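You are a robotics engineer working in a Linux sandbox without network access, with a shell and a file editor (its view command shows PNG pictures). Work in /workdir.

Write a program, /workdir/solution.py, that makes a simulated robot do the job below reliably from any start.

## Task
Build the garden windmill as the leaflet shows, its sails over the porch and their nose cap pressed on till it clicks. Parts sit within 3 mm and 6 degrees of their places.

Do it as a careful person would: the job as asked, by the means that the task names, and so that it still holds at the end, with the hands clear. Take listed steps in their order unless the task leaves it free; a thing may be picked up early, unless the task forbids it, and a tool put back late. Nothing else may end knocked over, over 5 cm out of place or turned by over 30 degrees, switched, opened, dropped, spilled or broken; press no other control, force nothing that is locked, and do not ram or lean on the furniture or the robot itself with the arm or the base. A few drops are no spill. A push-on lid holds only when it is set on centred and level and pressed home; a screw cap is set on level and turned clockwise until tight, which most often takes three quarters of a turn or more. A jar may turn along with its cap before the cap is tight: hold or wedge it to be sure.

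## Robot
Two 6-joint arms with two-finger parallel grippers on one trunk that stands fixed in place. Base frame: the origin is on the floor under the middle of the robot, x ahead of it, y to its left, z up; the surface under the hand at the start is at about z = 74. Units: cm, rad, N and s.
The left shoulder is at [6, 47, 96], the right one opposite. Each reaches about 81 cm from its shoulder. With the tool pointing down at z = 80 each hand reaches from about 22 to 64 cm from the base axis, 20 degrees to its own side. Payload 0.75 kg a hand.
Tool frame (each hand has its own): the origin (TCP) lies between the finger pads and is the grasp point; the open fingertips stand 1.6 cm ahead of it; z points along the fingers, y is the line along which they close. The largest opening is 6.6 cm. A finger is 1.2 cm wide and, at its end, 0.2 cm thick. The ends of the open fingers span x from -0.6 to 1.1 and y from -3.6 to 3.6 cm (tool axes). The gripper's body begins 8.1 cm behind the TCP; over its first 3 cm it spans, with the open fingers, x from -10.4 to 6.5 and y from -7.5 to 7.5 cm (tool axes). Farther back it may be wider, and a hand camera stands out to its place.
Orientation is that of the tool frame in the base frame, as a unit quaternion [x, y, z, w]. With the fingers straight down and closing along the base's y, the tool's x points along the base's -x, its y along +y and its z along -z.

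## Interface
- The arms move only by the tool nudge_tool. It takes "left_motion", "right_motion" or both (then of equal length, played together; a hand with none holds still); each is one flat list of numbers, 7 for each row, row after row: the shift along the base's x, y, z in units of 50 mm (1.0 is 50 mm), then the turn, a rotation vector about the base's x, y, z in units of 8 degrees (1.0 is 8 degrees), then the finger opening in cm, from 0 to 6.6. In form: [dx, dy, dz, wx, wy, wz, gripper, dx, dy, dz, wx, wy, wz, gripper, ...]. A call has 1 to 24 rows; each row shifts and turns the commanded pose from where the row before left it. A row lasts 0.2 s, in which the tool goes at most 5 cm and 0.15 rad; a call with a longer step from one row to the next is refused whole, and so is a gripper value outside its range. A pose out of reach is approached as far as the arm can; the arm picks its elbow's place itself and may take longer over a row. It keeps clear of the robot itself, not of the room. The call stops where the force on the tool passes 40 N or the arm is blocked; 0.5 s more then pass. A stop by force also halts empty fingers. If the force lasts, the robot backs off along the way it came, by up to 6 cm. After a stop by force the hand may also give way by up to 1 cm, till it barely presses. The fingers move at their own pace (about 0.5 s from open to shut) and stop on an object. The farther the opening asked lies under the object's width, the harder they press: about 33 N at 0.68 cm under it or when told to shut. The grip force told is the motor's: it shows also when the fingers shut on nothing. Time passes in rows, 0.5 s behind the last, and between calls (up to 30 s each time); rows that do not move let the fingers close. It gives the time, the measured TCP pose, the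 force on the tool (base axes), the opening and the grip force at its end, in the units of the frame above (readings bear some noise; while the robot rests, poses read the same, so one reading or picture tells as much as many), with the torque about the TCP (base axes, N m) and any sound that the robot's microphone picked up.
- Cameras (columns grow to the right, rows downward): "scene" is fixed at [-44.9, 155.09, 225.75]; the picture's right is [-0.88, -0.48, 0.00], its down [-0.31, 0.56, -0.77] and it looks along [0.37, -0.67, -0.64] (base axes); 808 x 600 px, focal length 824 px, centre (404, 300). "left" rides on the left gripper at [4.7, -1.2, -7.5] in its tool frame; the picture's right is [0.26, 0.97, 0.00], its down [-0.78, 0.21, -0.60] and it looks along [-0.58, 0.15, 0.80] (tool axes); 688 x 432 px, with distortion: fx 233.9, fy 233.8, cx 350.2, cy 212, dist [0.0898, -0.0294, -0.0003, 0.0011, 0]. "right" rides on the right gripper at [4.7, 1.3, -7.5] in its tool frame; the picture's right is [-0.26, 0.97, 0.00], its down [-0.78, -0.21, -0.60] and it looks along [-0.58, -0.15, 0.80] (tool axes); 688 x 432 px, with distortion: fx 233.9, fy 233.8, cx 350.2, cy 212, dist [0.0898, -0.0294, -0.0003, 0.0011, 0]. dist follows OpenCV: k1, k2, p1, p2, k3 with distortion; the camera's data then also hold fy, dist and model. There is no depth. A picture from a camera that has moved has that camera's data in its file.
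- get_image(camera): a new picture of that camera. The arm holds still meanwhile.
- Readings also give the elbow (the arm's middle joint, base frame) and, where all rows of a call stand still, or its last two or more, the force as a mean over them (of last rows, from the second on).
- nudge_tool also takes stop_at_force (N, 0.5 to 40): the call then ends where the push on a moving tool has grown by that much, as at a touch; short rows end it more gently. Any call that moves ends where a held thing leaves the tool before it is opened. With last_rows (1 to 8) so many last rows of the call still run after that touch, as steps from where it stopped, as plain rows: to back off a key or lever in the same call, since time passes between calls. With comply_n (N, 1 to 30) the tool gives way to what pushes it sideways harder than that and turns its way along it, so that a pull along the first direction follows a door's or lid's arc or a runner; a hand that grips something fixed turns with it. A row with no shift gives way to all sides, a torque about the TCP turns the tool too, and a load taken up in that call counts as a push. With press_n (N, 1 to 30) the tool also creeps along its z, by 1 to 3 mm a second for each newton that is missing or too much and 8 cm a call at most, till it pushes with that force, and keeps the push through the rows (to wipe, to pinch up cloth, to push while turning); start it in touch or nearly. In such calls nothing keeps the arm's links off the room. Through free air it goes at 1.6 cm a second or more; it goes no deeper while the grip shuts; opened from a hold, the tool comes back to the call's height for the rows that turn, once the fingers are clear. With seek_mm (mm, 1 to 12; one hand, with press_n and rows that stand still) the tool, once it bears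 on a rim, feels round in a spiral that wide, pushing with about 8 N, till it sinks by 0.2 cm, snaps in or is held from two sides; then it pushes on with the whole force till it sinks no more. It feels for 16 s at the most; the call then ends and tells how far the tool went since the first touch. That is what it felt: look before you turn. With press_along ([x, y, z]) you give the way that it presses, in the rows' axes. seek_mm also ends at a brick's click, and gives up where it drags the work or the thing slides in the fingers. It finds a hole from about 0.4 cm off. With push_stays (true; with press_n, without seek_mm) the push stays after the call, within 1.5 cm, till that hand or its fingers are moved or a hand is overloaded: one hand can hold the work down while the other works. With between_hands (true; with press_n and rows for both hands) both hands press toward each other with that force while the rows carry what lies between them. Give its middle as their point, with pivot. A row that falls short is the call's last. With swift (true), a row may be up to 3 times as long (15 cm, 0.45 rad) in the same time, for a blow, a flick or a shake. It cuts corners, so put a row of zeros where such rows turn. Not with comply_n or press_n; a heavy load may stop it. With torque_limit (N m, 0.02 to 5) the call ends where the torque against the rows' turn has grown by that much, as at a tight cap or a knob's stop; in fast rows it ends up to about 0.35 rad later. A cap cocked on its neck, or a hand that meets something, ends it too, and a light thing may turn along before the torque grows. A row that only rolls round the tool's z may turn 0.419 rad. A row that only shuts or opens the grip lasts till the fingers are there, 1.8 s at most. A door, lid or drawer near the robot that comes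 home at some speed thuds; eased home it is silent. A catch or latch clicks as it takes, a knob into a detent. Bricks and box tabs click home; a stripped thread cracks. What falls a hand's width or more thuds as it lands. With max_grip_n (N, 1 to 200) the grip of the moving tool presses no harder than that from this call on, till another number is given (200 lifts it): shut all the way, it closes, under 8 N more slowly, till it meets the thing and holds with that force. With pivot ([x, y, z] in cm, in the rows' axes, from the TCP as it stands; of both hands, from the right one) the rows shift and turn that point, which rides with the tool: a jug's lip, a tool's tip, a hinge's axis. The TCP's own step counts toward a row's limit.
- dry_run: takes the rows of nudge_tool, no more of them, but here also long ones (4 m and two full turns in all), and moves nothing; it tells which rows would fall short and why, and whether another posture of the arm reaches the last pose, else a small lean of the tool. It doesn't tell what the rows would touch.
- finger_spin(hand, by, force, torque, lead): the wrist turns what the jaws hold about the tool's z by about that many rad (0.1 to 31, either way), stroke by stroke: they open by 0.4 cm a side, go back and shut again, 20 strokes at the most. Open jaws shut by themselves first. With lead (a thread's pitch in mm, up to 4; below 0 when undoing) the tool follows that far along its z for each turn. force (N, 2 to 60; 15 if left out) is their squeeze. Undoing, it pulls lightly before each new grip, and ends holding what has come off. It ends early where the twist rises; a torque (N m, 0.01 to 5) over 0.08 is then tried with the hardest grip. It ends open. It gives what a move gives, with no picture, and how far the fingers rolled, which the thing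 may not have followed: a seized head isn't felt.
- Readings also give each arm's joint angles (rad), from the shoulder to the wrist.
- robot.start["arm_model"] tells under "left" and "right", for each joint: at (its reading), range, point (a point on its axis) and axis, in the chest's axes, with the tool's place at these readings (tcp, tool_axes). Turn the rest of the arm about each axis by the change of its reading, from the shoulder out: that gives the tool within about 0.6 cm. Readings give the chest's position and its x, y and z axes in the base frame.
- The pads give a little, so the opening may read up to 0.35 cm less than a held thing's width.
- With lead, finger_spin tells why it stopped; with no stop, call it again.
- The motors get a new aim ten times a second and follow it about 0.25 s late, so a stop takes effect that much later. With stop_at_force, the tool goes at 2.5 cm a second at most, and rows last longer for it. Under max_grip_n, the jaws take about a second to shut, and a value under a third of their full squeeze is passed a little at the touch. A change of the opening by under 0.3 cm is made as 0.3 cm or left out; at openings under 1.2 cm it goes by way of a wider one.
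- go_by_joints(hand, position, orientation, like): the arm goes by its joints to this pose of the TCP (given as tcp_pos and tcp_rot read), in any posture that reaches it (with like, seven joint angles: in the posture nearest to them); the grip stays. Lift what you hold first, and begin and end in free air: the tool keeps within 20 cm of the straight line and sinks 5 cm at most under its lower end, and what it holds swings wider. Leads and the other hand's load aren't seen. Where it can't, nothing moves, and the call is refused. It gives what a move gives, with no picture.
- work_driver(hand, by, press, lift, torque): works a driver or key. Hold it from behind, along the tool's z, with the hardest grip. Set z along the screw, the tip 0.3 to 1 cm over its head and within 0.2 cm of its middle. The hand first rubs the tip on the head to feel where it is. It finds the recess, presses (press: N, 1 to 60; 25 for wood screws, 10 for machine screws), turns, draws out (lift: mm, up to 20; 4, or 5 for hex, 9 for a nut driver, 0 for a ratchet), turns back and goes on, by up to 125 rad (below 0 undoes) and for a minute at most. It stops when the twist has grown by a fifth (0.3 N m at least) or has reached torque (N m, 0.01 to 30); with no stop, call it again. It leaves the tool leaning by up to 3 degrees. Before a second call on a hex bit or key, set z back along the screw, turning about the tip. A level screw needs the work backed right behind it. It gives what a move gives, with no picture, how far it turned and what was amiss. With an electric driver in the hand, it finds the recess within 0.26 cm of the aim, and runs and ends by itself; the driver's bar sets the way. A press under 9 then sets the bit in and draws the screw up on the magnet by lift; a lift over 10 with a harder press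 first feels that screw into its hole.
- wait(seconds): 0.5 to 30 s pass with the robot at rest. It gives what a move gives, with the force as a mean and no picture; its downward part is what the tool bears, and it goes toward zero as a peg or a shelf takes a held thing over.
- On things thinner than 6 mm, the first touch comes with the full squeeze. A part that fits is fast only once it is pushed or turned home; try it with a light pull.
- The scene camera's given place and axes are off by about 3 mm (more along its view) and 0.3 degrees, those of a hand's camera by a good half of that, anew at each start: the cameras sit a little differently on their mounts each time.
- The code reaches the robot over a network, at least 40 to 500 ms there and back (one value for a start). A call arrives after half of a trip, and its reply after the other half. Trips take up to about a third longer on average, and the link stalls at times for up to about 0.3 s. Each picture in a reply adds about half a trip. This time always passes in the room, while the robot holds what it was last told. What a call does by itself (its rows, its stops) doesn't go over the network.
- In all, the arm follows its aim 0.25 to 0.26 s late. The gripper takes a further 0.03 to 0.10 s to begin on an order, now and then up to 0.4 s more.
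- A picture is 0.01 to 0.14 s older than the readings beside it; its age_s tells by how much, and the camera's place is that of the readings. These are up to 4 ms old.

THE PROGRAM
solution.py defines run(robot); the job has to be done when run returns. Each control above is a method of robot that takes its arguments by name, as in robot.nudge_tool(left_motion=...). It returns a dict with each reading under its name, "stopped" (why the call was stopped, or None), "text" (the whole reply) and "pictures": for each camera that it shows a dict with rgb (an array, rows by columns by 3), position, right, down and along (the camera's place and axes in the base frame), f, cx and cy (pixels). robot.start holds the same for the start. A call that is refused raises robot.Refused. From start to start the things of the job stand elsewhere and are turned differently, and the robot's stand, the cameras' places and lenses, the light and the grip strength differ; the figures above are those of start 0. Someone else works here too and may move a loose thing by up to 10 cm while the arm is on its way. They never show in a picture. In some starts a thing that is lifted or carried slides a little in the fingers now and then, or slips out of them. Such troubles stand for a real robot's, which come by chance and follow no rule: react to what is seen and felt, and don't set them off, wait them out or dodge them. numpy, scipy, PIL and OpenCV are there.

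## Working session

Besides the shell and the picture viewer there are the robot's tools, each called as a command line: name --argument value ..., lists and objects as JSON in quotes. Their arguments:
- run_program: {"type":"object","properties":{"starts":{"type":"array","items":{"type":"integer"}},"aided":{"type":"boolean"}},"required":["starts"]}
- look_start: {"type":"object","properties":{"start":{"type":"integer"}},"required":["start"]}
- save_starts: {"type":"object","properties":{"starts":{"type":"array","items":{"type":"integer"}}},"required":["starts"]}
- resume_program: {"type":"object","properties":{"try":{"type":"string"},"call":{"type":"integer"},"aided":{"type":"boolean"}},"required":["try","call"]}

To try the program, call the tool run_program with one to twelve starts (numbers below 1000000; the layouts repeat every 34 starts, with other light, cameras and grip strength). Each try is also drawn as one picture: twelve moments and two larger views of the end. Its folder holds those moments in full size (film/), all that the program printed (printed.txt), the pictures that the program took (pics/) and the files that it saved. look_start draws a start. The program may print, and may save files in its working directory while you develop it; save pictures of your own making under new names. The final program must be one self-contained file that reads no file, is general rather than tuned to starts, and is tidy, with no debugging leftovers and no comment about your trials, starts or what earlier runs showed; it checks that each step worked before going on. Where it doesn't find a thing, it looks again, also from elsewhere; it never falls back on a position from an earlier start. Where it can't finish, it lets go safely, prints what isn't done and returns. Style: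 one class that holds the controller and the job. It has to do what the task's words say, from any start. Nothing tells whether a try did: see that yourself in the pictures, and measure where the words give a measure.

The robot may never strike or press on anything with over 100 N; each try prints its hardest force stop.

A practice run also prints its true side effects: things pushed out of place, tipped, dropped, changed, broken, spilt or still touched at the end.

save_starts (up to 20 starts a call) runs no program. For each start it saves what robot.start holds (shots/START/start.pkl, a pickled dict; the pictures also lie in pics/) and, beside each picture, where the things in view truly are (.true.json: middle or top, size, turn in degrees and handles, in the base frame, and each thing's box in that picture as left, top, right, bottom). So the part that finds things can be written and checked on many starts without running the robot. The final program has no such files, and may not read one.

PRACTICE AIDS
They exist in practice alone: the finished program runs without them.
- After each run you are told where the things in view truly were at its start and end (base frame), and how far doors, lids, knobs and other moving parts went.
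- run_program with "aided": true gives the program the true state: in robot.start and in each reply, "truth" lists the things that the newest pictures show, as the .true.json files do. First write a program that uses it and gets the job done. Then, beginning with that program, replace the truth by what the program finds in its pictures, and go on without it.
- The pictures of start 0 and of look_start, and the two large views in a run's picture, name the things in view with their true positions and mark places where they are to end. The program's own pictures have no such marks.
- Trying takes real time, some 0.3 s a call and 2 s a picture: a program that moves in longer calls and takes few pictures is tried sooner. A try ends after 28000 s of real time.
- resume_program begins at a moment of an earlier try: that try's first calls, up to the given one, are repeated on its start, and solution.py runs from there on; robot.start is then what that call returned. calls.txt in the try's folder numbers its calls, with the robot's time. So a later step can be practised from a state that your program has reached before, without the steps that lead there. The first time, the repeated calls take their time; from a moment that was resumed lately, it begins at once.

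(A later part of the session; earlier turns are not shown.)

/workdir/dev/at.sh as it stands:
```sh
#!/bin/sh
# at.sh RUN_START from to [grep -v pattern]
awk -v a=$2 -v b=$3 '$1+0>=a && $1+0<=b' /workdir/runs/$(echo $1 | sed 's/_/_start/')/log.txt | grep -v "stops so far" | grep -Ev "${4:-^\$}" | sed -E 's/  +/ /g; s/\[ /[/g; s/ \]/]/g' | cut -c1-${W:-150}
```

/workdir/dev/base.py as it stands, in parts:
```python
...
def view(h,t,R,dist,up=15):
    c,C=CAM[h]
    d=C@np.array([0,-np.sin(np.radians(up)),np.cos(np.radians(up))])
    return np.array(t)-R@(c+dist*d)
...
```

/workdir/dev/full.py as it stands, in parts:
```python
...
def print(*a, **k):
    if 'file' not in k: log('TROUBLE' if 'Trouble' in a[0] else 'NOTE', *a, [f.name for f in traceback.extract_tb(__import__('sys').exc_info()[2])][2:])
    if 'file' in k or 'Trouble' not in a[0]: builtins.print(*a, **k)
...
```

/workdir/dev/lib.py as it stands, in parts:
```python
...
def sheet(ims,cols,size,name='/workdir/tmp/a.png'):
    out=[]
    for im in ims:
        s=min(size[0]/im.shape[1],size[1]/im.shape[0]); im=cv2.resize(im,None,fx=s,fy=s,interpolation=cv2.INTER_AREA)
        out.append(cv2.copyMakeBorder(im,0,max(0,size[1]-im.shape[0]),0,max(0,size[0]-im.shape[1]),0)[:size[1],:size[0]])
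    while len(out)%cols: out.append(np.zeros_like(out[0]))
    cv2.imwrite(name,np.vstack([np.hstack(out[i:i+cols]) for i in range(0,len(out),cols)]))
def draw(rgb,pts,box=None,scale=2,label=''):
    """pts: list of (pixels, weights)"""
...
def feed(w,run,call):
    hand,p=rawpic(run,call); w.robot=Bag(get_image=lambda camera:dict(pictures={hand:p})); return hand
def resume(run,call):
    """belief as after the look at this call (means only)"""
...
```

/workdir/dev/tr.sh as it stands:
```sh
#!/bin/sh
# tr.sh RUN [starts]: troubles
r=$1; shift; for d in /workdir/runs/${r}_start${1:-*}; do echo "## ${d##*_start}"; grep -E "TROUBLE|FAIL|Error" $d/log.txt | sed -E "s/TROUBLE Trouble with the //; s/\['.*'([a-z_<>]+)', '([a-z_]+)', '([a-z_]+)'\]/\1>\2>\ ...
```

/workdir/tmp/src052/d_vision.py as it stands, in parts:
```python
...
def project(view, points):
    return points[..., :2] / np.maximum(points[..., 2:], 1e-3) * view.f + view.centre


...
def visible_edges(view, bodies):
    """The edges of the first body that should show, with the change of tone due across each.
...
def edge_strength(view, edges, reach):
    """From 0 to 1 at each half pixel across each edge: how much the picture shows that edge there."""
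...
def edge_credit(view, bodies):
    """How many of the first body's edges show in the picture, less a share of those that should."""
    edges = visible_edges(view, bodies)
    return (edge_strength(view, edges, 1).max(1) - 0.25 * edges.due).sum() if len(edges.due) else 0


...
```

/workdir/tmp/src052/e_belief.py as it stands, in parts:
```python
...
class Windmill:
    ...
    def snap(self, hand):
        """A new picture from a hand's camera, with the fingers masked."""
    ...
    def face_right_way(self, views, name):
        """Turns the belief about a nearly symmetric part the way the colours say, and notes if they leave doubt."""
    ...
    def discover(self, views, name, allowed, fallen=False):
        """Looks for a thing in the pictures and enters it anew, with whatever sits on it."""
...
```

run_program --starts '[169,170,171,172,173,174,175,176,177,178,179,180]'

```text
start 169: the program ran to its end; ended at 1157 s after 1011 calls; force stops 0; side effects: none; picture: runs/052_start169/film.png
truly, at the start (base frame, cm): windmill foot middle [48.9, -1.4, 77.6], turned -71.0 degrees; porch middle [31.1, -1.9, 75.9], turned 40.0 degrees; stage deck middle [55.5, 20.1, 75.6], turned -171.0 degrees; white railing middle [23.5, 19.0, 76.6], turned -89.0 degrees; white railing middle [23.7, 12.0, 76.6], turned -89.0 degrees; white railing middle [26.9, 19.0, 76.6], turned -89.0 degrees; white railing middle [27.1, 12.0, 76.6], turned -89.0 degrees; white railing middle [30.3, 19.1, 76.6], turned -89.0 degrees; white railing middle [30.5, 12.1, 76.6], turned -89.0 degrees; white railing middle [33.7, 19.2, 76.6], turned -89.0 degrees; white railing middle [33.9, 12.2, 76.6], turned -89.0 degrees; large thatched storey middle [48.4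, 40.4, 76.9], turned 39.0 degrees; medium thatched storey middle [36.2, 35.9, 76.8], turned -71.0 degrees; small thatched storey middle [25.0, 38.8, 76.7], turned 95.0 degrees; green cap floor middle [34.9, -20.0, 75.3], turned -169.0 degrees; windshaft middle [42.6, -43.7, 80.0], turned -48.0 degrees
truly, at the end (base frame, cm): windmill foot middle [44.9, -0.1, 77.6], turned -20.0 degrees; stage deck middle [44.9, -0.1, 81.4], turned 161.0 degrees; white railing middle [37.9, -3.4, 82.2], turned 115.0 degrees; white railing middle [37.6, 2.5, 82.2], turned 70.0 degrees; white railing middle [41.6, 6.8, 82.2], turned -154.0 degrees; white railing middle [47.5, 7.1, 82.2], turned 160.0 degrees; white railing middle [51.8, 3.3, 82.2], turned 116.0 degrees; white railing middle [52.1, -2.7, 82.2], turned -110.0 degrees; white railing middle [48.1, -7.1, 82.2], turned -155.0 degrees; white railing middle [42.3, -7.3, 82.2], turned 161.0 degrees; large thatched storey middle [44.9, -0.1, 84.5], turned 160.0 degrees; medium thatched storey middle [44.9, -0.2, 88.8], turned 160.0 degrees; small thatched storey middle [44.9, -0.2, 92.9], turned -110.0 degrees; green cap floor middle [44.9, -0.1, 95.5], turned -20.0 degrees; cap roof middle [44.9, -0.2, 98.0], turned -21.0 degrees; cream sail pair middle [43.1, -5.1, 96.8], turned -21.0 degrees
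The windmill is built and its nose cap has clicked.

start 170: the program ran to its end; ended at 1435 s after 1110 calls; force stops 0; side effects: none; picture: runs/052_start170/film.png
truly, at the start (base frame, cm): windmill foot middle [47.8, -4.8, 77.6], turned -94.0 degrees; porch middle [58.6, 7.4, 75.9], turned -173.0 degrees; stage deck middle [51.1, 18.6, 75.6], turned -86.0 degrees; white railing middle [28.9, 18.7, 76.6], turned -89.0 degrees; white railing middle [29.1, 11.7, 76.6], turned -89.0 degrees; white railing middle [32.3, 18.8, 76.6], turned -89.0 degrees; white railing middle [32.5, 11.8, 76.6], turned -89.0 degrees; white railing middle [35.7, 18.9, 76.6], turned -89.0 degrees; white railing middle [35.9, 11.9, 76.6], turned -89.0 degrees; white railing middle [39.1, 19.0, 76.6], turned -89.0 degrees; white railing middle [39.3, 12.0, 76.6], turned -89.0 degrees; large thatched storey middle [59.3, 39.0, 76.9], turned -27.0 degrees; medium thatched storey middle [46.0, 34.9, 76.8], turned 79.0 degrees; small thatched storey middle [30.8, 38.8, 76.7], turned -144.0 degrees; green cap floor middle [30.9, -6.6, 75.3], turned 108.0 degrees; windshaft middle [37.3, -43.5, 80.0], turned -79.0 degrees
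truly, at the end (base frame, cm): windmill foot middle [36.4, -4.0, 77.6], turned 0.0 degrees; stage deck middle [36.4, -4.0, 81.4], turned -89.0 degrees; white railing middle [41.9, -9.3, 82.2], turned -134.0 degrees; white railing middle [44.0, -3.8, 82.2], turned 91.0 degrees; white railing middle [41.7, 1.6, 82.2], turned -44.0 degrees; white railing middle [36.2, 3.8, 82.2], turned -179.0 degrees; white railing middle [30.8, 1.4, 82.2], turned 46.0 degrees; white railing middle [28.6, -4.1, 82.2], turned 91.0 degrees; white railing middle [31.0, -9.5, 82.2], turned 136.0 degrees; large thatched storey middle [36.4, -3.9, 84.5], turned -179.0 degrees; medium thatched storey middle [36.4, -4.0, 88.8], turned -89.0 degrees; small thatched storey middle [36.5, -4.0, 92.9], turned 1.0 degrees; green cap floor middle [36.4, -3.9, 95.5], turned 0.0 degrees; cap roof middle [36.4, -3.9, 98.0], turned -1.0 degrees; cream sail pair middle [36.4, -9.2, 96.8], turned 177.0 degrees; red sail pair middle [36.4, -10.4, 96.8], turned 82.0 degrees
The windmill is built and its nose cap has clicked.

start 171: the program ran to its end; ended at 1981 s after 1136 calls; force stops 0; side effects: none; picture: runs/052_start171/film.png
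truly, at the start (base frame, cm): windmill foot middle [55.8, 0.1, 77.6], turned 19.0 degrees; porch middle [30.0, 15.6, 75.9], turned -60.0 degrees; stage deck middle [51.9, 18.2, 75.6], turned -78.0 degrees; white railing middle [27.3, 7.6, 76.6], turned -74.0 degrees; white railing middle [29.2, 0.9, 76.6], turned -74.0 degrees; white railing middle [30.5, 8.5, 76.6], turned -74.0 degrees; white railing middle [32.5, 1.8, 76.6], turned -74.0 degrees; white railing middle [33.8, 9.5, 76.6], turned -74.0 degrees; white railing middle [35.7, 2.7, 76.6], turned -74.0 degrees; white railing middle [37.1, 10.4, 76.6], turned -74.0 degrees; white railing middle [39.0, 3.7, 76.6], turned -74.0 degrees; large thatched storey middle [65.1, 34.3, 76.9], turned -14.0 degrees; medium thatched storey middle [36.1, 39.5, 76.8], turned -1.0 degrees; small thatched storey middle [24.9, 34.8, 76.7], turned 41.0 degrees; green cap floor middle [37.3, -17.3, 75.3], turned 94.0 degrees; windshaft middle [46.5, -43.4, 80.0], turned -86.0 degrees
truly, at the end (base frame, cm): windmill foot middle [42.4, -13.2, 77.6], turned -121.0 degrees; porch middle [37.5, -10.3, 77.3], turned -120.0 degrees; stage deck middle [42.4, -13.2, 81.4], turned -32.0 degrees; white railing middle [35.9, -9.1, 82.2], turned 59.0 degrees; white railing middle [34.9, -14.9, 82.2], turned 103.0 degrees; white railing middle [38.3, -19.8, 82.2], turned -32.0 degrees; white railing middle [44.1, -20.8, 82.2], turned 13.0 degrees; white railing middle [48.9, -17.4, 82.2], turned -121.0 degrees; white railing middle [49.9, -11.5, 82.2], turned -77.0 degrees; white railing middle [46.5, -6.7, 82.2], turned 148.0 degrees; white railing middle [40.7, -5.8, 82.2], turned -167.0 degrees; large thatched storey middle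 [42.5, -13.2, 84.5], turned -32.0 degrees; medium thatched storey middle [42.5, -13.3, 88.8], turned -122.0 degrees; small thatched storey middle [42.4, -13.3, 92.9], turned 149.0 degrees; green cap floor middle [42.5, -13.3, 95.5], turned -119.0 degrees; cap roof middle [42.5, -13.2, 98.0], turned -119.0 degrees
The windmill is built and its nose cap has clicked.

start 172: the program ran to its end; ended at 1341 s after 1106 calls; force stops 0; side effects: none; picture: runs/052_start172/film.png
truly, at the start (base frame, cm): windmill foot middle [53.0, 3.9, 77.6], turned -81.0 degrees; porch middle [40.9, -3.8, 75.9], turned 76.0 degrees; stage deck middle [51.9, 24.1, 75.6], turned -89.0 degrees; white railing middle [24.6, 16.9, 76.6], turned -66.0 degrees; white railing middle [27.4, 10.5, 76.6], turned -66.0 degrees; white railing middle [27.7, 18.3, 76.6], turned -66.0 degrees; white railing middle [30.5, 11.9, 76.6], turned -66.0 degrees; white railing middle [30.8, 19.7, 76.6], turned -66.0 degrees; white railing middle [33.6, 13.3, 76.6], turned -66.0 degrees; white railing middle [33.9, 21.0, 76.6], turned -66.0 degrees; white railing middle [36.7, 14.6, 76.6], turned -66.0 degrees; large thatched storey middle [55.6, 42.6, 76.9], turned 83.0 degrees; medium thatched storey middle [35.0, 46.6, 76.8], turned 22.0 degrees; small thatched storey middle [24.9, 40.5, 76.7], turned 53.0 degrees; green cap floor middle [33.1, -6.9, 75.3], turned -77.0 degrees; windshaft middle [48.6, -36.8, 80.0], turned -74.0 degrees
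truly, at the end (base frame, cm): windmill foot middle [38.9, -4.2, 77.6], turned 17.0 degrees; stage deck middle [38.9, -4.2, 81.4], turned -73.0 degrees; white railing middle [35.4, -11.0, 82.2], turned 152.0 degrees; white railing middle [31.6, -6.4, 82.2], turned -73.0 degrees; white railing middle [32.1, -0.6, 82.2], turned 62.0 degrees; white railing middle [36.6, 3.2, 82.2], turned -162.0 degrees; white railing middle [42.5, 2.7, 82.2], turned 152.0 degrees; white railing middle [46.3, -1.9, 82.2], turned 108.0 degrees; white railing middle [45.8, -7.7, 82.2], turned 62.0 degrees; white railing middle [41.2, -11.5, 82.2], turned -162.0 degrees; large thatched storey middle [39.0, -4.1, 84.5], turned -73.0 degrees; medium thatched storey middle [39.0, -4.1, 88.8], turned -163.0 degrees; small thatched storey middle [39.0, -4.1, 92.9], turned -163.0 degrees; green cap floor middle [39.0, -4.1, 95.5], turned 16.0 degrees; cap roof middle [39.0, -4.1, 98.0], turned 16.0 degrees; cream sail pair middle [40.5, -9.1, 96.8], turned 16.0 degrees
The windmill is built and its nose cap has clicked.

start 173: the program ran to its end; ended at 1531 s after 1265 calls; force stops 0; side effects: none; picture: runs/052_start173/film.png
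truly, at the start (base frame, cm): windmill foot middle [55.2, -17.2, 77.6], turned 68.0 degrees; porch middle [41.5, -9.3, 75.9], turned -25.0 degrees; stage deck middle [64.4, 8.1, 75.6], turned -2.0 degrees; white railing middle [41.5, 7.7, 76.6], turned -97.0 degrees; white railing middle [40.6, 0.7, 76.6], turned -97.0 degrees; white railing middle [44.9, 7.3, 76.6], turned -97.0 degrees; white railing middle [44.0, 0.3, 76.6], turned -97.0 degrees; white railing middle [48.2, 6.8, 76.6], turned -97.0 degrees; white railing middle [47.4, -0.1, 76.6], turned -97.0 degrees; white railing middle [51.6, 6.4, 76.6], turned -97.0 degrees; white railing middle [50.7, -0.5, 76.6], turned -97.0 degrees; large thatched storey middle [72.3, 28.0, 76.9], turned -34.0 degrees; medium thatched storey middle [57.0, 29.5, 76.8], turned 125.0 degrees; small thatched storey middle [42.5, 25.1, 76.7], turned 41.0 degrees; green cap floor middle [34.3, -20.0, 75.3], turned -13.0 degrees; windshaft middle [33.2, -55.1, 80.0], turned -121.0 degrees
truly, at the end (base frame, cm): windmill foot middle [36.8, -13.4, 77.6], turned -1.0 degrees; stage deck middle [36.8, -13.4, 81.4], turned -90.0 degrees; white railing middle [36.8, -21.0, 82.2], turned 0.0 degrees; white railing middle [42.3, -18.7, 82.2], turned 45.0 degrees; white railing middle [44.5, -13.3, 82.2], turned -90.0 degrees; white railing middle [42.2, -7.9, 82.2], turned -44.0 degrees; white railing middle [36.7, -5.7, 82.2], turned 0.0 degrees; white railing middle [31.3, -8.0, 82.2], turned 45.0 degrees; white railing middle [29.1, -13.5, 82.2], turned -90.0 degrees; white railing middle [31.4, -18.8, 82.2], turned -45.0 degrees; large thatched storey middle [36.8, -13.3, 84.5], turned -90.0 degrees; medium thatched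 storey middle [36.8, -13.3, 88.8], turned 0.0 degrees; small thatched storey middle [36.9, -13.3, 92.9], turned -90.0 degrees; green cap floor middle [36.9, -13.3, 95.5], turned -1.0 degrees; cap roof middle [36.8, -13.3, 98.0], turned -2.0 degrees; cream sail pair middle [36.8, -18.5, 96.8], turned 178.0 degrees
The windmill is built and its nose cap has clicked.

start 174: the program ran to its end; ended at 1329 s after 1135 calls; force stops 0; side effects: none; picture: runs/052_start174/film.png
truly, at the start (base frame, cm): windmill foot middle [59.8, -7.4, 77.6], turned 88.0 degrees; porch middle [35.1, 0.2, 75.9], turned 92.0 degrees; stage deck middle [55.8, 14.4, 75.6], turned -103.0 degrees; white railing middle [31.5, 22.7, 76.6], turned -86.0 degrees; white railing middle [32.0, 15.7, 76.6], turned -86.0 degrees; white railing middle [34.9, 22.9, 76.6], turned -86.0 degrees; white railing middle [35.4, 15.9, 76.6], turned -86.0 degrees; white railing middle [38.3, 23.2, 76.6], turned -86.0 degrees; white railing middle [38.8, 16.2, 76.6], turned -86.0 degrees; white railing middle [41.7, 23.4, 76.6], turned -86.0 degrees; white railing middle [42.2, 16.4, 76.6], turned -86.0 degrees; large thatched storey middle [64.4, 32.1, 76.9], turned -13.0 degrees; medium thatched storey middle [44.4, 34.5, 76.8], turned -49.0 degrees; small thatched storey middle [35.6, 47.2, 76.7], turned -157.0 degrees; green cap floor middle [32.9, -18.5, 75.3], turned -101.0 degrees; windshaft middle [30.7, -41.4, 80.0], turned -106.0 degrees
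truly, at the end (base frame, cm): windmill foot middle [33.5, -1.0, 77.6], turned 19.0 degrees; stage deck middle [33.5, -1.0, 81.4], turned -160.0 degrees; white railing middle [26.2, -3.6, 82.2], turned -70.0 degrees; white railing middle [26.5, 2.3, 82.2], turned 66.0 degrees; white railing middle [30.7, 6.3, 82.2], turned -160.0 degrees; white railing middle [36.7, 6.0, 82.2], turned -25.0 degrees; white railing middle [40.7, 1.7, 82.2], turned -70.0 degrees; white railing middle [40.4, -4.2, 82.2], turned 65.0 degrees; white railing middle [36.1, -8.2, 82.2], turned -159.0 degrees; large thatched storey middle [33.5, -0.9, 84.5], turned -70.0 degrees; medium thatched storey middle [33.5, -1.0, 88.8], turned 20.0 degrees; small thatched storey middle [33.5, -1.0, 92.9], turned 19.0 degrees; green cap floor middle [33.5, -0.9, 95.5], turned 19.0 degrees; cap roof middle [33.5, -0.9, 98.0], turned 19.0 degrees; cream sail pair middle [35.2, -5.9, 96.8], turned 19.0 degrees; red sail pair middle [35.6, -7.0, 96.8], turned -56.0 degrees
The windmill is built and its nose cap has clicked.

start 175: the program ran to its end; ended at 1460 s after 1173 calls; force stops 0; side effects: none; picture: runs/052_start175/film.png
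truly, at the start (base frame, cm): windmill foot middle [53.1, 3.6, 77.6], turned -103.0 degrees; porch middle [33.9, 33.1, 75.9], turned -146.0 degrees; stage deck middle [52.4, 28.1, 75.6], turned 16.0 degrees; white railing middle [30.3, 24.8, 76.6], turned -86.0 degrees; white railing middle [30.9, 17.8, 76.6], turned -86.0 degrees; white railing middle [33.7, 25.0, 76.6], turned -86.0 degrees; white railing middle [34.3, 18.0, 76.6], turned -86.0 degrees; white railing middle [37.1, 25.3, 76.6], turned -86.0 degrees; white railing middle [37.7, 18.3, 76.6], turned -86.0 degrees; white railing middle [40.5, 25.5, 76.6], turned -86.0 degrees; white railing middle [41.0, 18.6, 76.6], turned -86.0 degrees; large thatched storey middle [42.2, 45.1, 76.9], turned 3.0 degrees; medium thatched storey middle [26.2, 49.5, 76.8], turned -59.0 degrees; small thatched storey middle [23.7, 33.8, 76.7], turned -98.0 degrees; green cap floor middle [37.7, -2.7, 75.3], turned -171.0 degrees; windshaft middle [41.9, -42.1, 80.0], turned -102.0 degrees
truly, at the end (base frame, cm): windmill foot middle [36.3, 4.8, 77.6], turned 0.0 degrees; stage deck middle [36.3, 4.8, 81.4], turned 1.0 degrees; white railing middle [36.4, -2.9, 82.2], turned -179.0 degrees; white railing middle [42.0, -0.7, 82.2], turned 46.0 degrees; white railing middle [41.6, 10.4, 82.2], turned -44.0 degrees; white railing middle [36.1, 12.5, 82.2], turned 1.0 degrees; white railing middle [30.7, 10.1, 82.2], turned -134.0 degrees; white railing middle [28.6, 4.6, 82.2], turned -89.0 degrees; white railing middle [31.0, -0.8, 82.2], turned -44.0 degrees; large thatched storey middle [36.3, 4.8, 84.5], turned -179.0 degrees; medium thatched storey middle [36.4, 4.8, 88.8], turned 91.0 degrees; small thatched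 storey middle [36.4, 4.8, 92.9], turned 90.0 degrees; green cap floor middle [36.4, 4.8, 95.5], turned 0.0 degrees; windshaft middle [36.4, 2.3, 96.8], turned 0.0 degrees; cap roof middle [36.4, 4.8, 98.0], turned -1.0 degrees; cream sail pair middle [36.4, -0.4, 96.8], turned 0.0 degrees
Not done: railing 2.

start 176: the program ran to its end; ended at 1519 s after 1177 calls; force stops 0; side effects: none; picture: runs/052_start176/film.png
truly, at the start (base frame, cm): windmill foot middle [56.7, -9.4, 77.6], turned -164.0 degrees; porch middle [45.4, 2.5, 75.9], turned -23.0 degrees; stage deck middle [63.2, 12.7, 75.6], turned -112.0 degrees; white railing middle [41.0, 18.7, 76.6], turned -109.0 degrees; white railing middle [38.7, 12.1, 76.6], turned -109.0 degrees; white railing middle [44.2, 17.6, 76.6], turned -109.0 degrees; white railing middle [42.0, 11.0, 76.6], turned -109.0 degrees; white railing middle [47.4, 16.5, 76.6], turned -109.0 degrees; white railing middle [45.2, 9.9, 76.6], turned -109.0 degrees; white railing middle [50.7, 15.4, 76.6], turned -109.0 degrees; white railing middle [48.4, 8.8, 76.6], turned -109.0 degrees; large thatched storey middle [71.8, 28.8, 76.9], turned -2.0 degrees; medium thatched storey middle [60.1, 32.5, 76.8], turned -176.0 degrees; small thatched storey middle [47.3, 31.8, 76.7], turned 95.0 degrees; green cap floor middle [34.0, -20.1, 75.3], turned -67.0 degrees; windshaft middle [31.2, -43.7, 80.0], turned -95.0 degrees
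truly, at the end (base frame, cm): windmill foot middle [39.5, -4.1, 77.6], turned 1.0 degrees; stage deck middle [39.5, -4.1, 81.4], turned 180.0 degrees; white railing middle [39.5, -11.8, 82.2], turned 180.0 degrees; white railing middle [45.0, -9.5, 82.2], turned -135.0 degrees; white railing middle [47.2, -4.1, 82.2], turned -90.0 degrees; white railing middle [45.0, 1.3, 82.2], turned -45.0 degrees; white railing middle [39.6, 3.6, 82.2], turned 0.0 degrees; white railing middle [34.1, 1.3, 82.2], turned -135.0 degrees; white railing middle [31.9, -4.1, 82.2], turned -90.0 degrees; large thatched storey middle [39.6, -4.1, 84.5], turned -90.0 degrees; medium thatched storey middle [39.6, -4.2, 88.8], turned -179.0 degrees; small thatched storey middle [39.6, -4.1, 92.9], turned 91.0 degrees; green cap floor middle [39.6, -4.0, 95.5], turned 0.0 degrees; cap roof middle [39.6, -4.1, 98.0], turned 0.0 degrees; cream sail pair middle [39.6, -9.3, 96.8], turned 179.0 degrees; red sail pair middle [39.6, -10.5, 96.8], turned 95.0 degrees
The windmill is built and its nose cap has clicked.

start 177: the program ran to its end; ended at 1180 s after 1006 calls; force stops 0; side effects: none; picture: runs/052_start177/film.png
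truly, at the start (base frame, cm): windmill foot middle [48.5, 3.7, 77.6], turned -75.0 degrees; porch middle [24.2, 0.1, 75.9], turned 155.0 degrees; stage deck middle [46.7, 28.3, 75.6], turned -4.0 degrees; white railing middle [23.5, 31.2, 76.6], turned -96.0 degrees; white railing middle [22.8, 24.2, 76.6], turned -96.0 degrees; white railing middle [26.9, 30.8, 76.6], turned -96.0 degrees; white railing middle [26.2, 23.8, 76.6], turned -96.0 degrees; white railing middle [30.3, 30.4, 76.6], turned -96.0 degrees; white railing middle [29.5, 23.4, 76.6], turned -96.0 degrees; white railing middle [33.7, 30.0, 76.6], turned -96.0 degrees; white railing middle [32.9, 23.1, 76.6], turned -96.0 degrees; large thatched storey middle [58.3, 53.3, 76.9], turned -148.0 degrees; medium thatched storey middle [41.4, 44.1, 76.8], turned -83.0 degrees; small thatched storey middle [29.7, 48.0, 76.7], turned 121.0 degrees; green cap floor middle [33.7, -6.3, 75.3], turned -136.0 degrees; windshaft middle [34.1, -40.0, 80.0], turned -113.0 degrees
truly, at the end (base frame, cm): windmill foot middle [36.9, 8.3, 77.6], turned -60.0 degrees; stage deck middle [36.9, 8.3, 81.4], turned -151.0 degrees; white railing middle [30.2, 4.6, 82.2], turned 119.0 degrees; white railing middle [34.9, 0.9, 82.2], turned 164.0 degrees; white railing middle [44.3, 6.3, 82.2], turned 74.0 degrees; white railing middle [43.6, 12.1, 82.2], turned 120.0 degrees; white railing middle [39.0, 15.8, 82.2], turned -16.0 degrees; white railing middle [33.1, 15.0, 82.2], turned 29.0 degrees; white railing middle [29.5, 10.4, 82.2], turned -106.0 degrees; large thatched storey middle [36.9, 8.4, 84.5], turned 119.0 degrees; medium thatched storey middle [36.9, 8.4, 88.8], turned 119.0 degrees; small thatched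 storey middle [36.9, 8.4, 92.9], turned -61.0 degrees; green cap floor middle [37.0, 8.5, 95.5], turned -60.0 degrees; cap roof middle [36.9, 8.4, 98.0], turned -60.0 degrees; cream sail pair middle [32.4, 5.8, 96.8], turned 120.0 degrees; red sail pair middle [31.3, 5.2, 96.8], turned -166.0 degrees
The windmill is built and its nose cap has clicked.

start 178: the program ran to its end; ended at 1362 s after 1137 calls; force stops 0; side effects: none; picture: runs/052_start178/film.png
truly, at the start (base frame, cm): windmill foot middle [57.2, 3.2, 77.6], turned -19.0 degrees; porch middle [42.4, 11.9, 75.9], turned -48.0 degrees; stage deck middle [55.2, 25.7, 75.6], turned -92.0 degrees; white railing middle [33.2, 27.2, 76.6], turned -90.0 degrees; white railing middle [33.3, 20.2, 76.6], turned -90.0 degrees; white railing middle [36.6, 27.3, 76.6], turned -90.0 degrees; white railing middle [36.7, 20.3, 76.6], turned -90.0 degrees; white railing middle [40.0, 27.3, 76.6], turned -90.0 degrees; white railing middle [40.1, 20.3, 76.6], turned -90.0 degrees; white railing middle [43.4, 27.3, 76.6], turned -90.0 degrees; white railing middle [43.5, 20.3, 76.6], turned -90.0 degrees; large thatched storey middle [59.7, 41.4, 76.9], turned 89.0 degrees; medium thatched storey middle [72.0, 31.0, 76.8], turned -66.0 degrees; small thatched storey middle [43.6, 43.8, 76.7], turned -119.0 degrees; green cap floor middle [38.3, -6.6, 75.3], turned 89.0 degrees; windshaft middle [39.0, -40.2, 80.0], turned -116.0 degrees
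truly, at the end (base frame, cm): windmill foot middle [40.0, 4.9, 77.6], turned 0.0 degrees; porch middle [40.1, -0.9, 77.3], turned 0.0 degrees; stage deck middle [40.0, 4.9, 81.4], turned -179.0 degrees; white railing middle [40.1, -2.8, 82.2], turned -179.0 degrees; white railing middle [45.6, -0.5, 82.2], turned 46.0 degrees; white railing middle [47.7, 5.0, 82.2], turned 91.0 degrees; white railing middle [45.4, 10.3, 82.2], turned 136.0 degrees; white railing middle [39.9, 12.6, 82.2], turned -179.0 degrees; white railing middle [34.5, 10.2, 82.2], turned 46.0 degrees; white railing middle [32.4, 4.7, 82.2], turned 91.0 degrees; white railing middle [34.7, -0.7, 82.2], turned 136.0 degrees; large thatched storey middle [40.0, 4.9, 84.5], turned 1.0 degrees; medium thatched storey middle [40.0, 4.9, 88.8], turned -89.0 degrees; small thatched storey middle [40.0, 4.9, 92.9], turned 0.0 degrees; green cap floor middle [40.1, 5.0, 95.5], turned 0.0 degrees; cap roof middle [40.1, 4.9, 98.0], turned 0.0 degrees
The windmill is built and its nose cap has clicked.

start 179: the program ran to its end; ended at 1440 s after 1136 calls; force stops 0; side effects: none; picture: runs/052_start179/film.png
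truly, at the start (base frame, cm): windmill foot middle [42.4, 3.2, 77.6], turned -158.0 degrees; porch middle [36.1, -28.7, 75.9], turned -169.0 degrees; stage deck middle [45.5, 23.1, 75.6], turned -76.0 degrees; white railing middle [23.4, 21.3, 76.6], turned -83.0 degrees; white railing middle [24.2, 14.3, 76.6], turned -83.0 degrees; white railing middle [26.8, 21.7, 76.6], turned -83.0 degrees; white railing middle [27.6, 14.7, 76.6], turned -83.0 degrees; white railing middle [30.2, 22.1, 76.6], turned -83.0 degrees; white railing middle [31.0, 15.1, 76.6], turned -83.0 degrees; white railing middle [33.5, 22.5, 76.6], turned -83.0 degrees; white railing middle [34.3, 15.5, 76.6], turned -83.0 degrees; large thatched storey middle [28.3, 50.9, 76.9], turned -70.0 degrees; medium thatched storey middle [45.1, 44.8, 76.8], turned -112.0 degrees; small thatched storey middle [29.2, 34.7, 76.7], turned 59.0 degrees; green cap floor middle [65.6, -22.1, 75.3], turned -137.0 degrees; windshaft middle [41.0, -37.1, 80.0], turned -89.0 degrees
truly, at the end (base frame, cm): windmill foot middle [33.6, -0.8, 77.6], turned 134.0 degrees; stage deck middle [33.6, -0.9, 81.4], turned 44.0 degrees; white railing middle [33.5, -8.6, 82.2], turned -1.0 degrees; white railing middle [28.1, -6.2, 82.2], turned 134.0 degrees; white railing middle [25.9, -0.7, 82.2], turned -91.0 degrees; white railing middle [28.3, 4.7, 82.2], turned 44.0 degrees; white railing middle [33.7, 6.8, 82.2], turned 179.0 degrees; white railing middle [39.2, 4.5, 82.2], turned -46.0 degrees; white railing middle [41.3, -0.9, 82.2], turned 90.0 degrees; white railing middle [38.9, -6.4, 82.2], turned -136.0 degrees; large thatched storey middle [33.6, -0.9, 84.5], turned -46.0 degrees; medium thatched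 storey middle [33.6, -0.9, 88.8], turned -45.0 degrees; small thatched storey middle [33.6, -0.8, 92.9], turned 135.0 degrees; green cap floor middle [33.5, -0.7, 95.5], turned 45.0 degrees; cap roof middle [33.6, -0.7, 98.0], turned 45.0 degrees; cream sail pair middle [37.2, -4.5, 96.8], turned 45.0 degrees
The windmill is built and its nose cap has clicked.

start 180: the program ran to its end; ended at 1705 s after 1172 calls; force stops 0; side effects: none; picture: runs/052_start180/film.png
truly, at the start (base frame, cm): windmill foot middle [43.0, -12.4, 77.6], turned -101.0 degrees; porch middle [25.9, -15.0, 75.9], turned 57.0 degrees; stage deck middle [56.2, 8.1, 75.6], turned 139.0 degrees; white railing middle [27.8, 13.7, 76.6], turned -101.0 degrees; white railing middle [26.4, 6.8, 76.6], turned -101.0 degrees; white railing middle [31.1, 13.0, 76.6], turned -101.0 degrees; white railing middle [29.8, 6.2, 76.6], turned -101.0 degrees; white railing middle [34.5, 12.4, 76.6], turned -101.0 degrees; white railing middle [33.1, 5.5, 76.6], turned -101.0 degrees; white railing middle [37.8, 11.7, 76.6], turned -101.0 degrees; white railing middle [36.4, 4.9, 76.6], turned -101.0 degrees; large thatched storey middle [67.9, 31.5, 76.9], turned 116.0 degrees; medium thatched storey middle [50.9, 34.6, 76.8], turned -161.0 degrees; small thatched storey middle [33.1, 23.0, 76.7], turned -90.0 degrees; green cap floor middle [28.6, -5.8, 75.3], turned 170.0 degrees; windshaft middle [23.8, -54.1, 80.0], turned -117.0 degrees
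truly, at the end (base frame, cm): windmill foot middle [30.6, -13.6, 77.6], turned 22.0 degrees; stage deck middle [30.6, -13.6, 81.4], turned 111.0 degrees; white railing middle [27.4, -20.7, 82.2], turned 156.0 degrees; white railing middle [23.4, -16.4, 82.2], turned 111.0 degrees; white railing middle [23.5, -10.5, 82.2], turned 67.0 degrees; white railing middle [27.8, -6.5, 82.2], turned -159.0 degrees; white railing middle [37.8, -10.8, 82.2], turned -69.0 degrees; white railing middle [37.6, -16.8, 82.2], turned 67.0 degrees; large thatched storey middle [30.6, -13.7, 84.5], turned 21.0 degrees; medium thatched storey middle [30.6, -13.7, 88.8], turned -158.0 degrees; small thatched storey middle [30.6, -13.7, 92.9], turned -68.0 degrees; green cap floor middle [30.6, -13.6, 95.5], turned 22.0 degrees; windshaft middle [30.0, -12.2, 97.6], turned 22.0 degrees; cap roof middle [25.5, -31.5, 76.0], turned -133.0 degrees; cream sail pair middle [38.6, -33.5, 74.6], turned -105.0 degrees; red sail pair middle [51.4, -47.7, 74.6], turned 58.0 degrees
Not done: shaft, roof, cream, red, nose, finial.
```

```bash
cd /workdir; dev/tr.sh 052; echo; W=200 dev/at.sh 052_179 0 175 "hover|lower" | head -80
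```

```text
## 169
## 170
## 171
## 172
## 173
959 cream: the cream is not where it was. carry>take>reach_for
## 174
## 175
1171 railing 2: no hand can take the railing 2 to its place. ['advance'] 1171 1171 1171 1171 1171 1171 1171 1171 1171 1171 1171
## 176
## 177
616 floor: the move was cut short (stopped in row 8 (right hand): the held thing left the tool; the commanded pose is now the measured one). drive>drive>check_move
## 178
996 nose: the left hand has met something. drive>drive>check_move
## 179
64 foot: the foot is not where it was. ['place_foot', 'slide_foot', 'reach_for']
845 cream: the move was cut short (stopped in row 7 (right hand): the held thing left the tool; the commanded pose is now the measured one). drive>drive>check_move
937 red: the move was cut short (stopped in row 6 (right hand): the held thing left the tool; the commanded pose is now the measured one). drive>drive>check_move
## 180
63 foot: the move was cut short (stopped (right hand): the held thing left the tool; the commanded pose is now the measured one). edge_to>set_aim>check_move
78 foot: the foot is not where it was. ['place_foot', 'slide_foot', 'reach_for']
286 deck: the move was cut short (stopped in row 7 (left hand): the held thing left the tool; the commanded pose is now the measured one). drive>drive>check_move
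851 shaft: the shaft does not sit right. carry>deliver>confirm
866 shaft: the jaws missed the shaft. carry>take>shut
908 shaft: the shaft is nowhere to be seen. []
922 shaft: the jaws missed the shaft. carry>take>shut
961 shaft: the shaft is nowhere to be seen. []
973 shaft: the jaws missed the shaft. carry>take>shut
1012 shaft: the shaft is nowhere to be seen. [] 1050 1090 1126 1164
1171 shaft: no hand can take the shaft to its place. ['advance']

26 facing deck [0. 276.8]
26 facing floor [0. 550.08]
26 facing large [0. 998.1]
26 facing medium [0. 922.98]
26 facing small [0. 717.5]
26 facing roof [0. 84.39]
26 facing porch [154.82 0.]
26 facing porch [0. 354.46]
26 facing roof [0. 57.87]
26 facing floor [0. 1375.69]
26 facing deck [0. 606.12]
26 facing medium [0. 1086.59]
26 facing large [0. 940.65]
26 facing small [0. 660.42]
26 facing foot [739.36 0. 1161.78 919.88]
36 facing roof [0. 259.93]
36 ===== site cpu 14
36 site [41.79 2.82 -2.76] [array([33. , -1. , -2.76]), array([33. , -1. , 0.35])] [] 16.69
40 look left red:55 flo:52 fin:61 nos:52 foo:51
44 look left foo:46 red:52 cre:54 flo:53 fin:62 nos:57
44 at grip [-0.11 0.01 -0.12 -0. -0.01 -0.]
45 slide [41.79 2.82 -2.76] [33. -1. -2.76] 5 left -0.17
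48 look left red:53 cre:49 flo:45 fin:55 foo:48
48 slid [-1.46 -0.64 0.] [-0.05 -1.6] [40.29 2.3 -2.76] [-0.06 0.1 0.02 0. -0. -0.] 3.00
51 look left red:44 flo:57 fin:65 nos:56 foo:47
51 slid [-2.93 -1.27 0.] [-0.1 -3.19] [37.28 1.17 -2.76] [-0. 0.11 0.06 0. -0. -0.] 3.00
54 look left red:43 fin:61 nos:50 foo:46
54 slid [-2.93 -1.27 0.] [-0.1 -3.19] [34.29 -0.31 -2.76] [-0.05 0.11 0.08 -0. -0. -0.] 3.00
57 look left red:42 fin:62 blo:71 nos:50 foo:48
57 slid [-1.46 -0.64 0.] [-0.05 -1.6] [32.62 -0.82 -2.76] [-0.02 0.11 0.11 0. 0. 0.] 3.00
64 look right rac:54 red:48 rai3:53 rai5:44 nos:59 rai4:38 dec:54 fin:77 foo:2
64 TROUBLE Trouble with the foot: the foot is not where it was. ['place_foot', 'slide_foot', 'reach_for']
66 look right red:53 dec:53 rac:57 rai1:52 rai2:42 rai3:63 fin:66 foo:3
68 look right red:62 rac:45 dec:53 rai3:27 rai1:42 rai4:30 rai2:47 foo:2
68 review foot -2
74 cand brick [38.25 -0.85 74.] -159.53 0.43 0.68 1.00
74 cand brick [38.43 -0.75 74.] -164.34 0.40 0.66 1.00
74 cand brick [38.09 -0.81 74.] -171.19 0.33 0.63 1.00
74 cand brick [38.24 -0.87 74.] -159.64 0.43 0.67 1.00
74 facing foot [136.51 1102.06 910.57 0.]
74 ===== site cpu 51
74 site [38.26 -0.85 1.95] [array([33. , -1. , 1.95]), array([33. , -1. , 0.7])] [] 16.24
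77 look right rac:50 dec:48 red:40 rai1:38 rai4:39 rai3:43 rai6:42 rai2:36 foo:48
81 look right foo:48 rac:55 rai1:49 red:48 rai3:53 dec:47 rai6:48 rai4:42 rai2:47
81 at grip [-0.01 0.01 0.02 -0.01 -0. -0.]
82 slide [38.26 -0.85 1.95] [33. -1. 1.95] 4 right 0.17
85 look right rac:52 rai3:52 rai1:41 red:51 dec:47 rai6:56 rai5:24 rai4:36 rai8:49 foo:50
85 slid [-1.31 -0.04 0.] [-1.22 -0.45] [37.08 -1.05 1.95] [-0.15 0.01 0.07 -0. -0. -0.] 3.00
88 look right rac:54 rai3:45 rai5:55 rai1:30 red:39 rai8:60 rai6:43 dec:53 rai4:47 foo:52
88 slid [-2.63 -0.08 0.] [-2.43 -0.9] [35.07 -1.16 1.93] [-0.44 0.01 0.04 -0. -0. -0.01] 3.00
91 look right rac:56 rai5:52 rai3:42 rai1:35 rai8:53 rai6:38 dec:53 foo:51
91 slid [-1.31 -0.04 0.] [-1.22 -0.45] [33.8 -1.1 1.93] [-0.59 0.01 0. -0. -0. -0.] 3.00
97 look right rac:40 dec:46 sma:68 rai7:42 rai5:38 rai1:41 rai3:43 rai8:38 rai6:27 rai4:36 rai2:36 foo:45
101 look right foo:46 rac:44 sma:64 rai5:48 rai1:45 rai3:43 rai7:30 dec:49 rai8:42 rai6:27 rai4:34 rai2:38
101 at grip [-0.04 0.08 -0. -0.01 0. -0.]
102 slide [33.8 -1.1 1.93] [33. -1. 0.7] 8 right -0.17
105 look right rac:45 sma:65 rai3:48 rai1:47 rai5:46 rai6:33 rai4:36 rai2:42 dec:56 rai8:35 foo:47
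105 slid [0.12 1.1 -0.06] [-1. -0.43] [33.84 -0.34 1.89] [-0.16 0.02 0.17 -0. 0.01 0.02] 3.00
108 look right rac:38 dec:52 sma:70 rai3:57 rai1:40 rai4:69 rai2:25 rai6:32 rai5:37 foo:37
108 slid [-0.39 -2.18 -0.12] [2.05 0.76] [33.5 -2.35 1.78] [0.05 0.02 0.13 0. 0.01 0.04] 3.03
111 look right rac:54 dec:56 sma:67 rai1:36 rai3:62 rai4:65 rai2:26 foo:50
111 slid [0.23 2.2 -0.12] [-2.15 -0.34] [33.77 -0.65 1.71] [-0.37 0.02 0.21 0.01 0.01 0.09] 3.11
114 look right red:21 dec:55 rac:38 rai1:34 sma:72 rai2:26 foo:47
114 slid [-0.39 -2.18 -0.12] [2.17 0.23] [33.42 -2.52 1.59] [-0.15 0.02 0.17 0.02 0. 0.09] 3.11
117 look right dec:59 red:15 rac:34 rai1:46 foo:55
117 slid [0.23 2.2 -0.12] [-2.17 0.2] [33.64 -0.84 1.53] [-0.71 -0. 0.28 0.02 0.01 0.16] 3.18
123 look right rac:45 dec:54 red:30 sma:70 rai3:51 rai1:34 rai5:33 rai6:26 rai4:58 rai2:23 foo:47
127 look right foo:47 dec:56 rac:35 sma:70 rai3:48 rai1:33 rai4:53 rai2:23 red:19
127 at grip [-0.03 0.01 -0.09 0. -0. -0.]
128 slide [33.64 -0.84 1.53] [33. -1. 0.7] 8 right -0.17
131 look right dec:56 rac:37 rai1:43 rai2:24 foo:46
131 slid [-0.29 1.03 -0.06] [-0.98 0.39] [33.51 -0.25 1.51] [-0.17 0.02 0.08 0.01 0. 0.04] 3.03
134 look right red:35 dec:55 rac:31 foo:42
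134 slid [0.39 -2.1 -0.12] [1.93 -0.84] [33.68 -1.89 1.41] [0.19 0.02 0.11 0.01 0. 0.06] 3.07
137 look right red:38 dec:55 foo:44
137 slid [-0.57 2.05 -0.12] [-1.72 1.22] [33.37 -0.36 1.35] [-0.26 0.02 0.19 0.02 0.01 0.12] 3.15
140 look right red:52 dec:57 foo:43
140 slid [0.39 -2.1 -0.12] [1.68 -1.28] [33.53 -2.03 1.25] [0.06 0.02 0.13 0.02 0. 0.13] 3.18
143 look right red:51 rac:30 dec:55 rai7:30 foo:46
143 slid [-0.57 2.05 -0.12] [-1.39 1.6] [33.06 -0.39 1.16] [-0.26 0.02 0.18 0.03 0.01 0.16] 3.26
```

```bash
cd /workdir && ls runs/052_start179/v00[67]*.jpg; cat dev/show.py; python - <<'EOF'
exec(open('/workdir/dev/lib.py').read())
sheet([cv2.imread(f'/workdir/runs/052_start179/v00{k}.jpg') for k in (70,72,74,77)],2,(688,432))
EOF
grep -h "facing foot" runs/04[0-9]_*/log.txt runs/05*_*/log.txt | python -c "
import sys,numpy as np
r=[]
for l in sys.stdin:
    v=np.array(l.split('[')[1].strip(']\n').split(),float); r.append((round(np.sort(v)[1]),l.split()[0]))
print(sorted(r)[:40])"
```

```text
runs/052_start179/v0064.jpg
runs/052_start179/v0066.jpg
runs/052_start179/v0068.jpg
runs/052_start179/v0070.jpg
runs/052_start179/v0072.jpg
runs/052_start179/v0074.jpg
runs/052_start179/v0077.jpg
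import cv2,numpy as np,pickle,sys,glob,os
# show.py run cols scale crop|- calls...   (call with suffix r = raw)
run,cols,sc,crop=sys.argv[1],int(sys.argv[2]),float(sys.argv[3]),sys.argv[4]
box=np.array([0,0,688,432] if crop=='-' else [190,40,510,300] if crop=='c' else list(map(int,crop.split(','))))
ims=[]
for a in sys.argv[5:]:
    if '_' in a: run=a; continue
    f='/workdir/runs/%s/v%04d'%(run.replace('_','_start'),int(a.rstrip('r')))
    im=cv2.resize(cv2.imread(f+'.jpg')[box[1]:box[3],box[0]:box[2]],None,fx=sc,fy=sc,interpolation=cv2.INTER_CUBIC if sc>1 else cv2.INTER_AREA)
    if os.path.exists(f+'.pkl') and a[-1]!='r':
        for n,uv,q in pickle.load(open(f+'.pkl','rb'))['pts']:
            for p in (uv-box[:2]+.5)*sc-.5: cv2.circle(im,tuple(int(round(v*16)) for v in p),10 if sc<1.5 else 14,(255,255,0) if q>.22 else (255,0,255),-1,cv2.LINE_AA,4)
    cv2.putText(im,run[4:]+':'+a,(3,16),0,.6,(0,255,0),2); ims.append(im)
while len(ims)%cols: ims.append(ims[0]*0)
cv2.imwrite('/workdir/tmp/a.png',np.vstack([np.hstack(ims[i:i+cols]) for i in range(0,len(ims),cols)]))
[(137, '74'), (260, '112'), (291, '106'), (354, '26'), (438, '26'), (468, '26'), (504, '26'), (516, '65'), (543, '26'), (560, '26'), (573, '24'), (587, '26'), (587, '26'), (598, '122'), (664, '219'), (675, '26'), (685, '24'), (710, '26'), (710, '26'), (714, '26'), (715, '24'), (727, '26'), (734, '26'), (734, '26'), (739, '26'), (753, '26'), (770, '26'), (784, '26'), (787, '26'), (795, '26'), (805, '26'), (807, '26'), (827, '26'), (830, '26'), (839, '26'), (839, '26'), (844, '26'), (845, '26'), (851, '26'), (860, '26')]
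```

View /workdir/tmp/a.png

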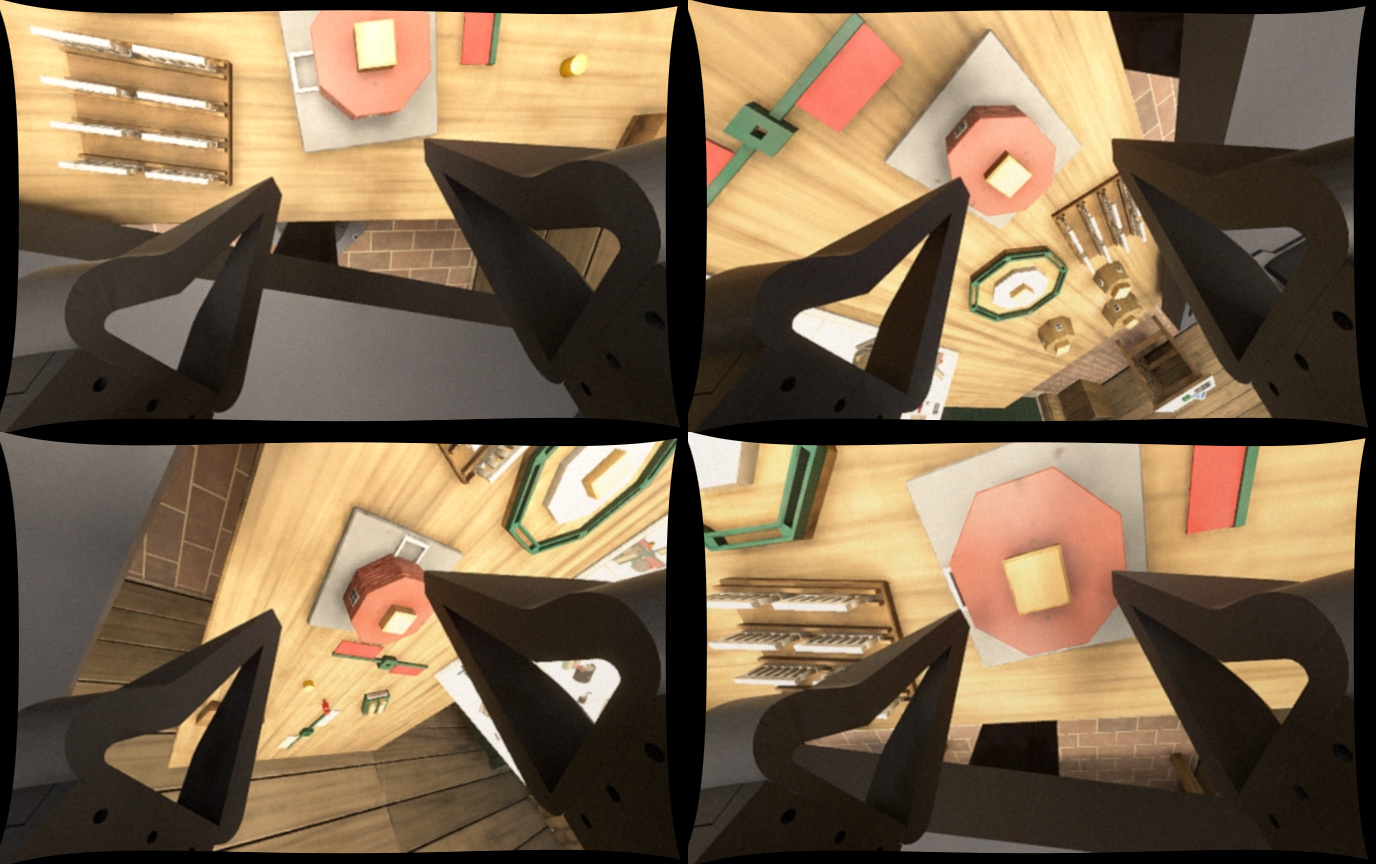

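```bash
cd /workdir && cat > tmp/t2.py <<'EOF'
exec(open('/workdir/dev/lib.py').read())
w=resume('052_179',68); w.trace=lambda *a:print(*a)
views=[w.snap(feed(w,'052_179',c)) for c in (70,72,74)]
ims=[]
_m=mismatches
def mismatches(view,scenes,region):
    m=_m(view,scenes,region); e=np.array([8*edge_credit(view,b) for b in scenes]); print('col',m+e-(m+e).min(),'edge',e.max()-e)
    px=project(view,region); c=px.mean(0).astype(int); box=np.r_[np.maximum(c-110,0),c+110]
    for k in (0,3):
        E=visible_edges(view,scenes[k]); ims.append(draw(view.rgb,[(E.pixels,edge_strength(view,E,1).max(1))],box,2,str(k)))
    return m
w.discover(views,'foot',w.on_table)
w.face_right_way(views,'foot')
sheet(ims[:6:2]+ims[1:6:2],3,(440,440))
EOF
python tmp/t2.py
```

```text
cand brick [38.26 -0.81 74.  ] 111.35566660249891 0.41043251210992987 0.6842805291907097 1.0
cand brick [38.21 -0.94 74.  ] -66.7417690646977 0.3889982549993842 0.6059335160491565 1.0
cand brick [38.47 -0.76 74.  ] 104.98020645279901 0.3803466796875 0.6607352947822343 1.0
cand brick [38.24 -0.79 74.  ] -158.8155204976752 0.43124554347406874 0.6843901524968322 1.0
col [ 0.   78.13 53.41 53.41] edge [  0.   325.02 172.29  87.73]
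col [28.58 32.83 16.16  0.  ] edge [  0.   210.12 173.93  18.48]
col [  0.    75.92 123.06   0.  ] edge [155.89 263.04 367.67   0.  ]
facing foot [ 24.84 825.43 746.89   0.  ]
col [ 0.   26.91 44.14 17.2 ] edge [  0.     7.2  195.18 171.26]
col [  0.     0.    67.88 128.41] edge [  0.   133.17 271.39 358.23]
col [43.21  0.   74.69 43.21] edge [ 89.83   0.   337.58 167.43]
facing foot [  0.    34.24 857.8  752.71]
```

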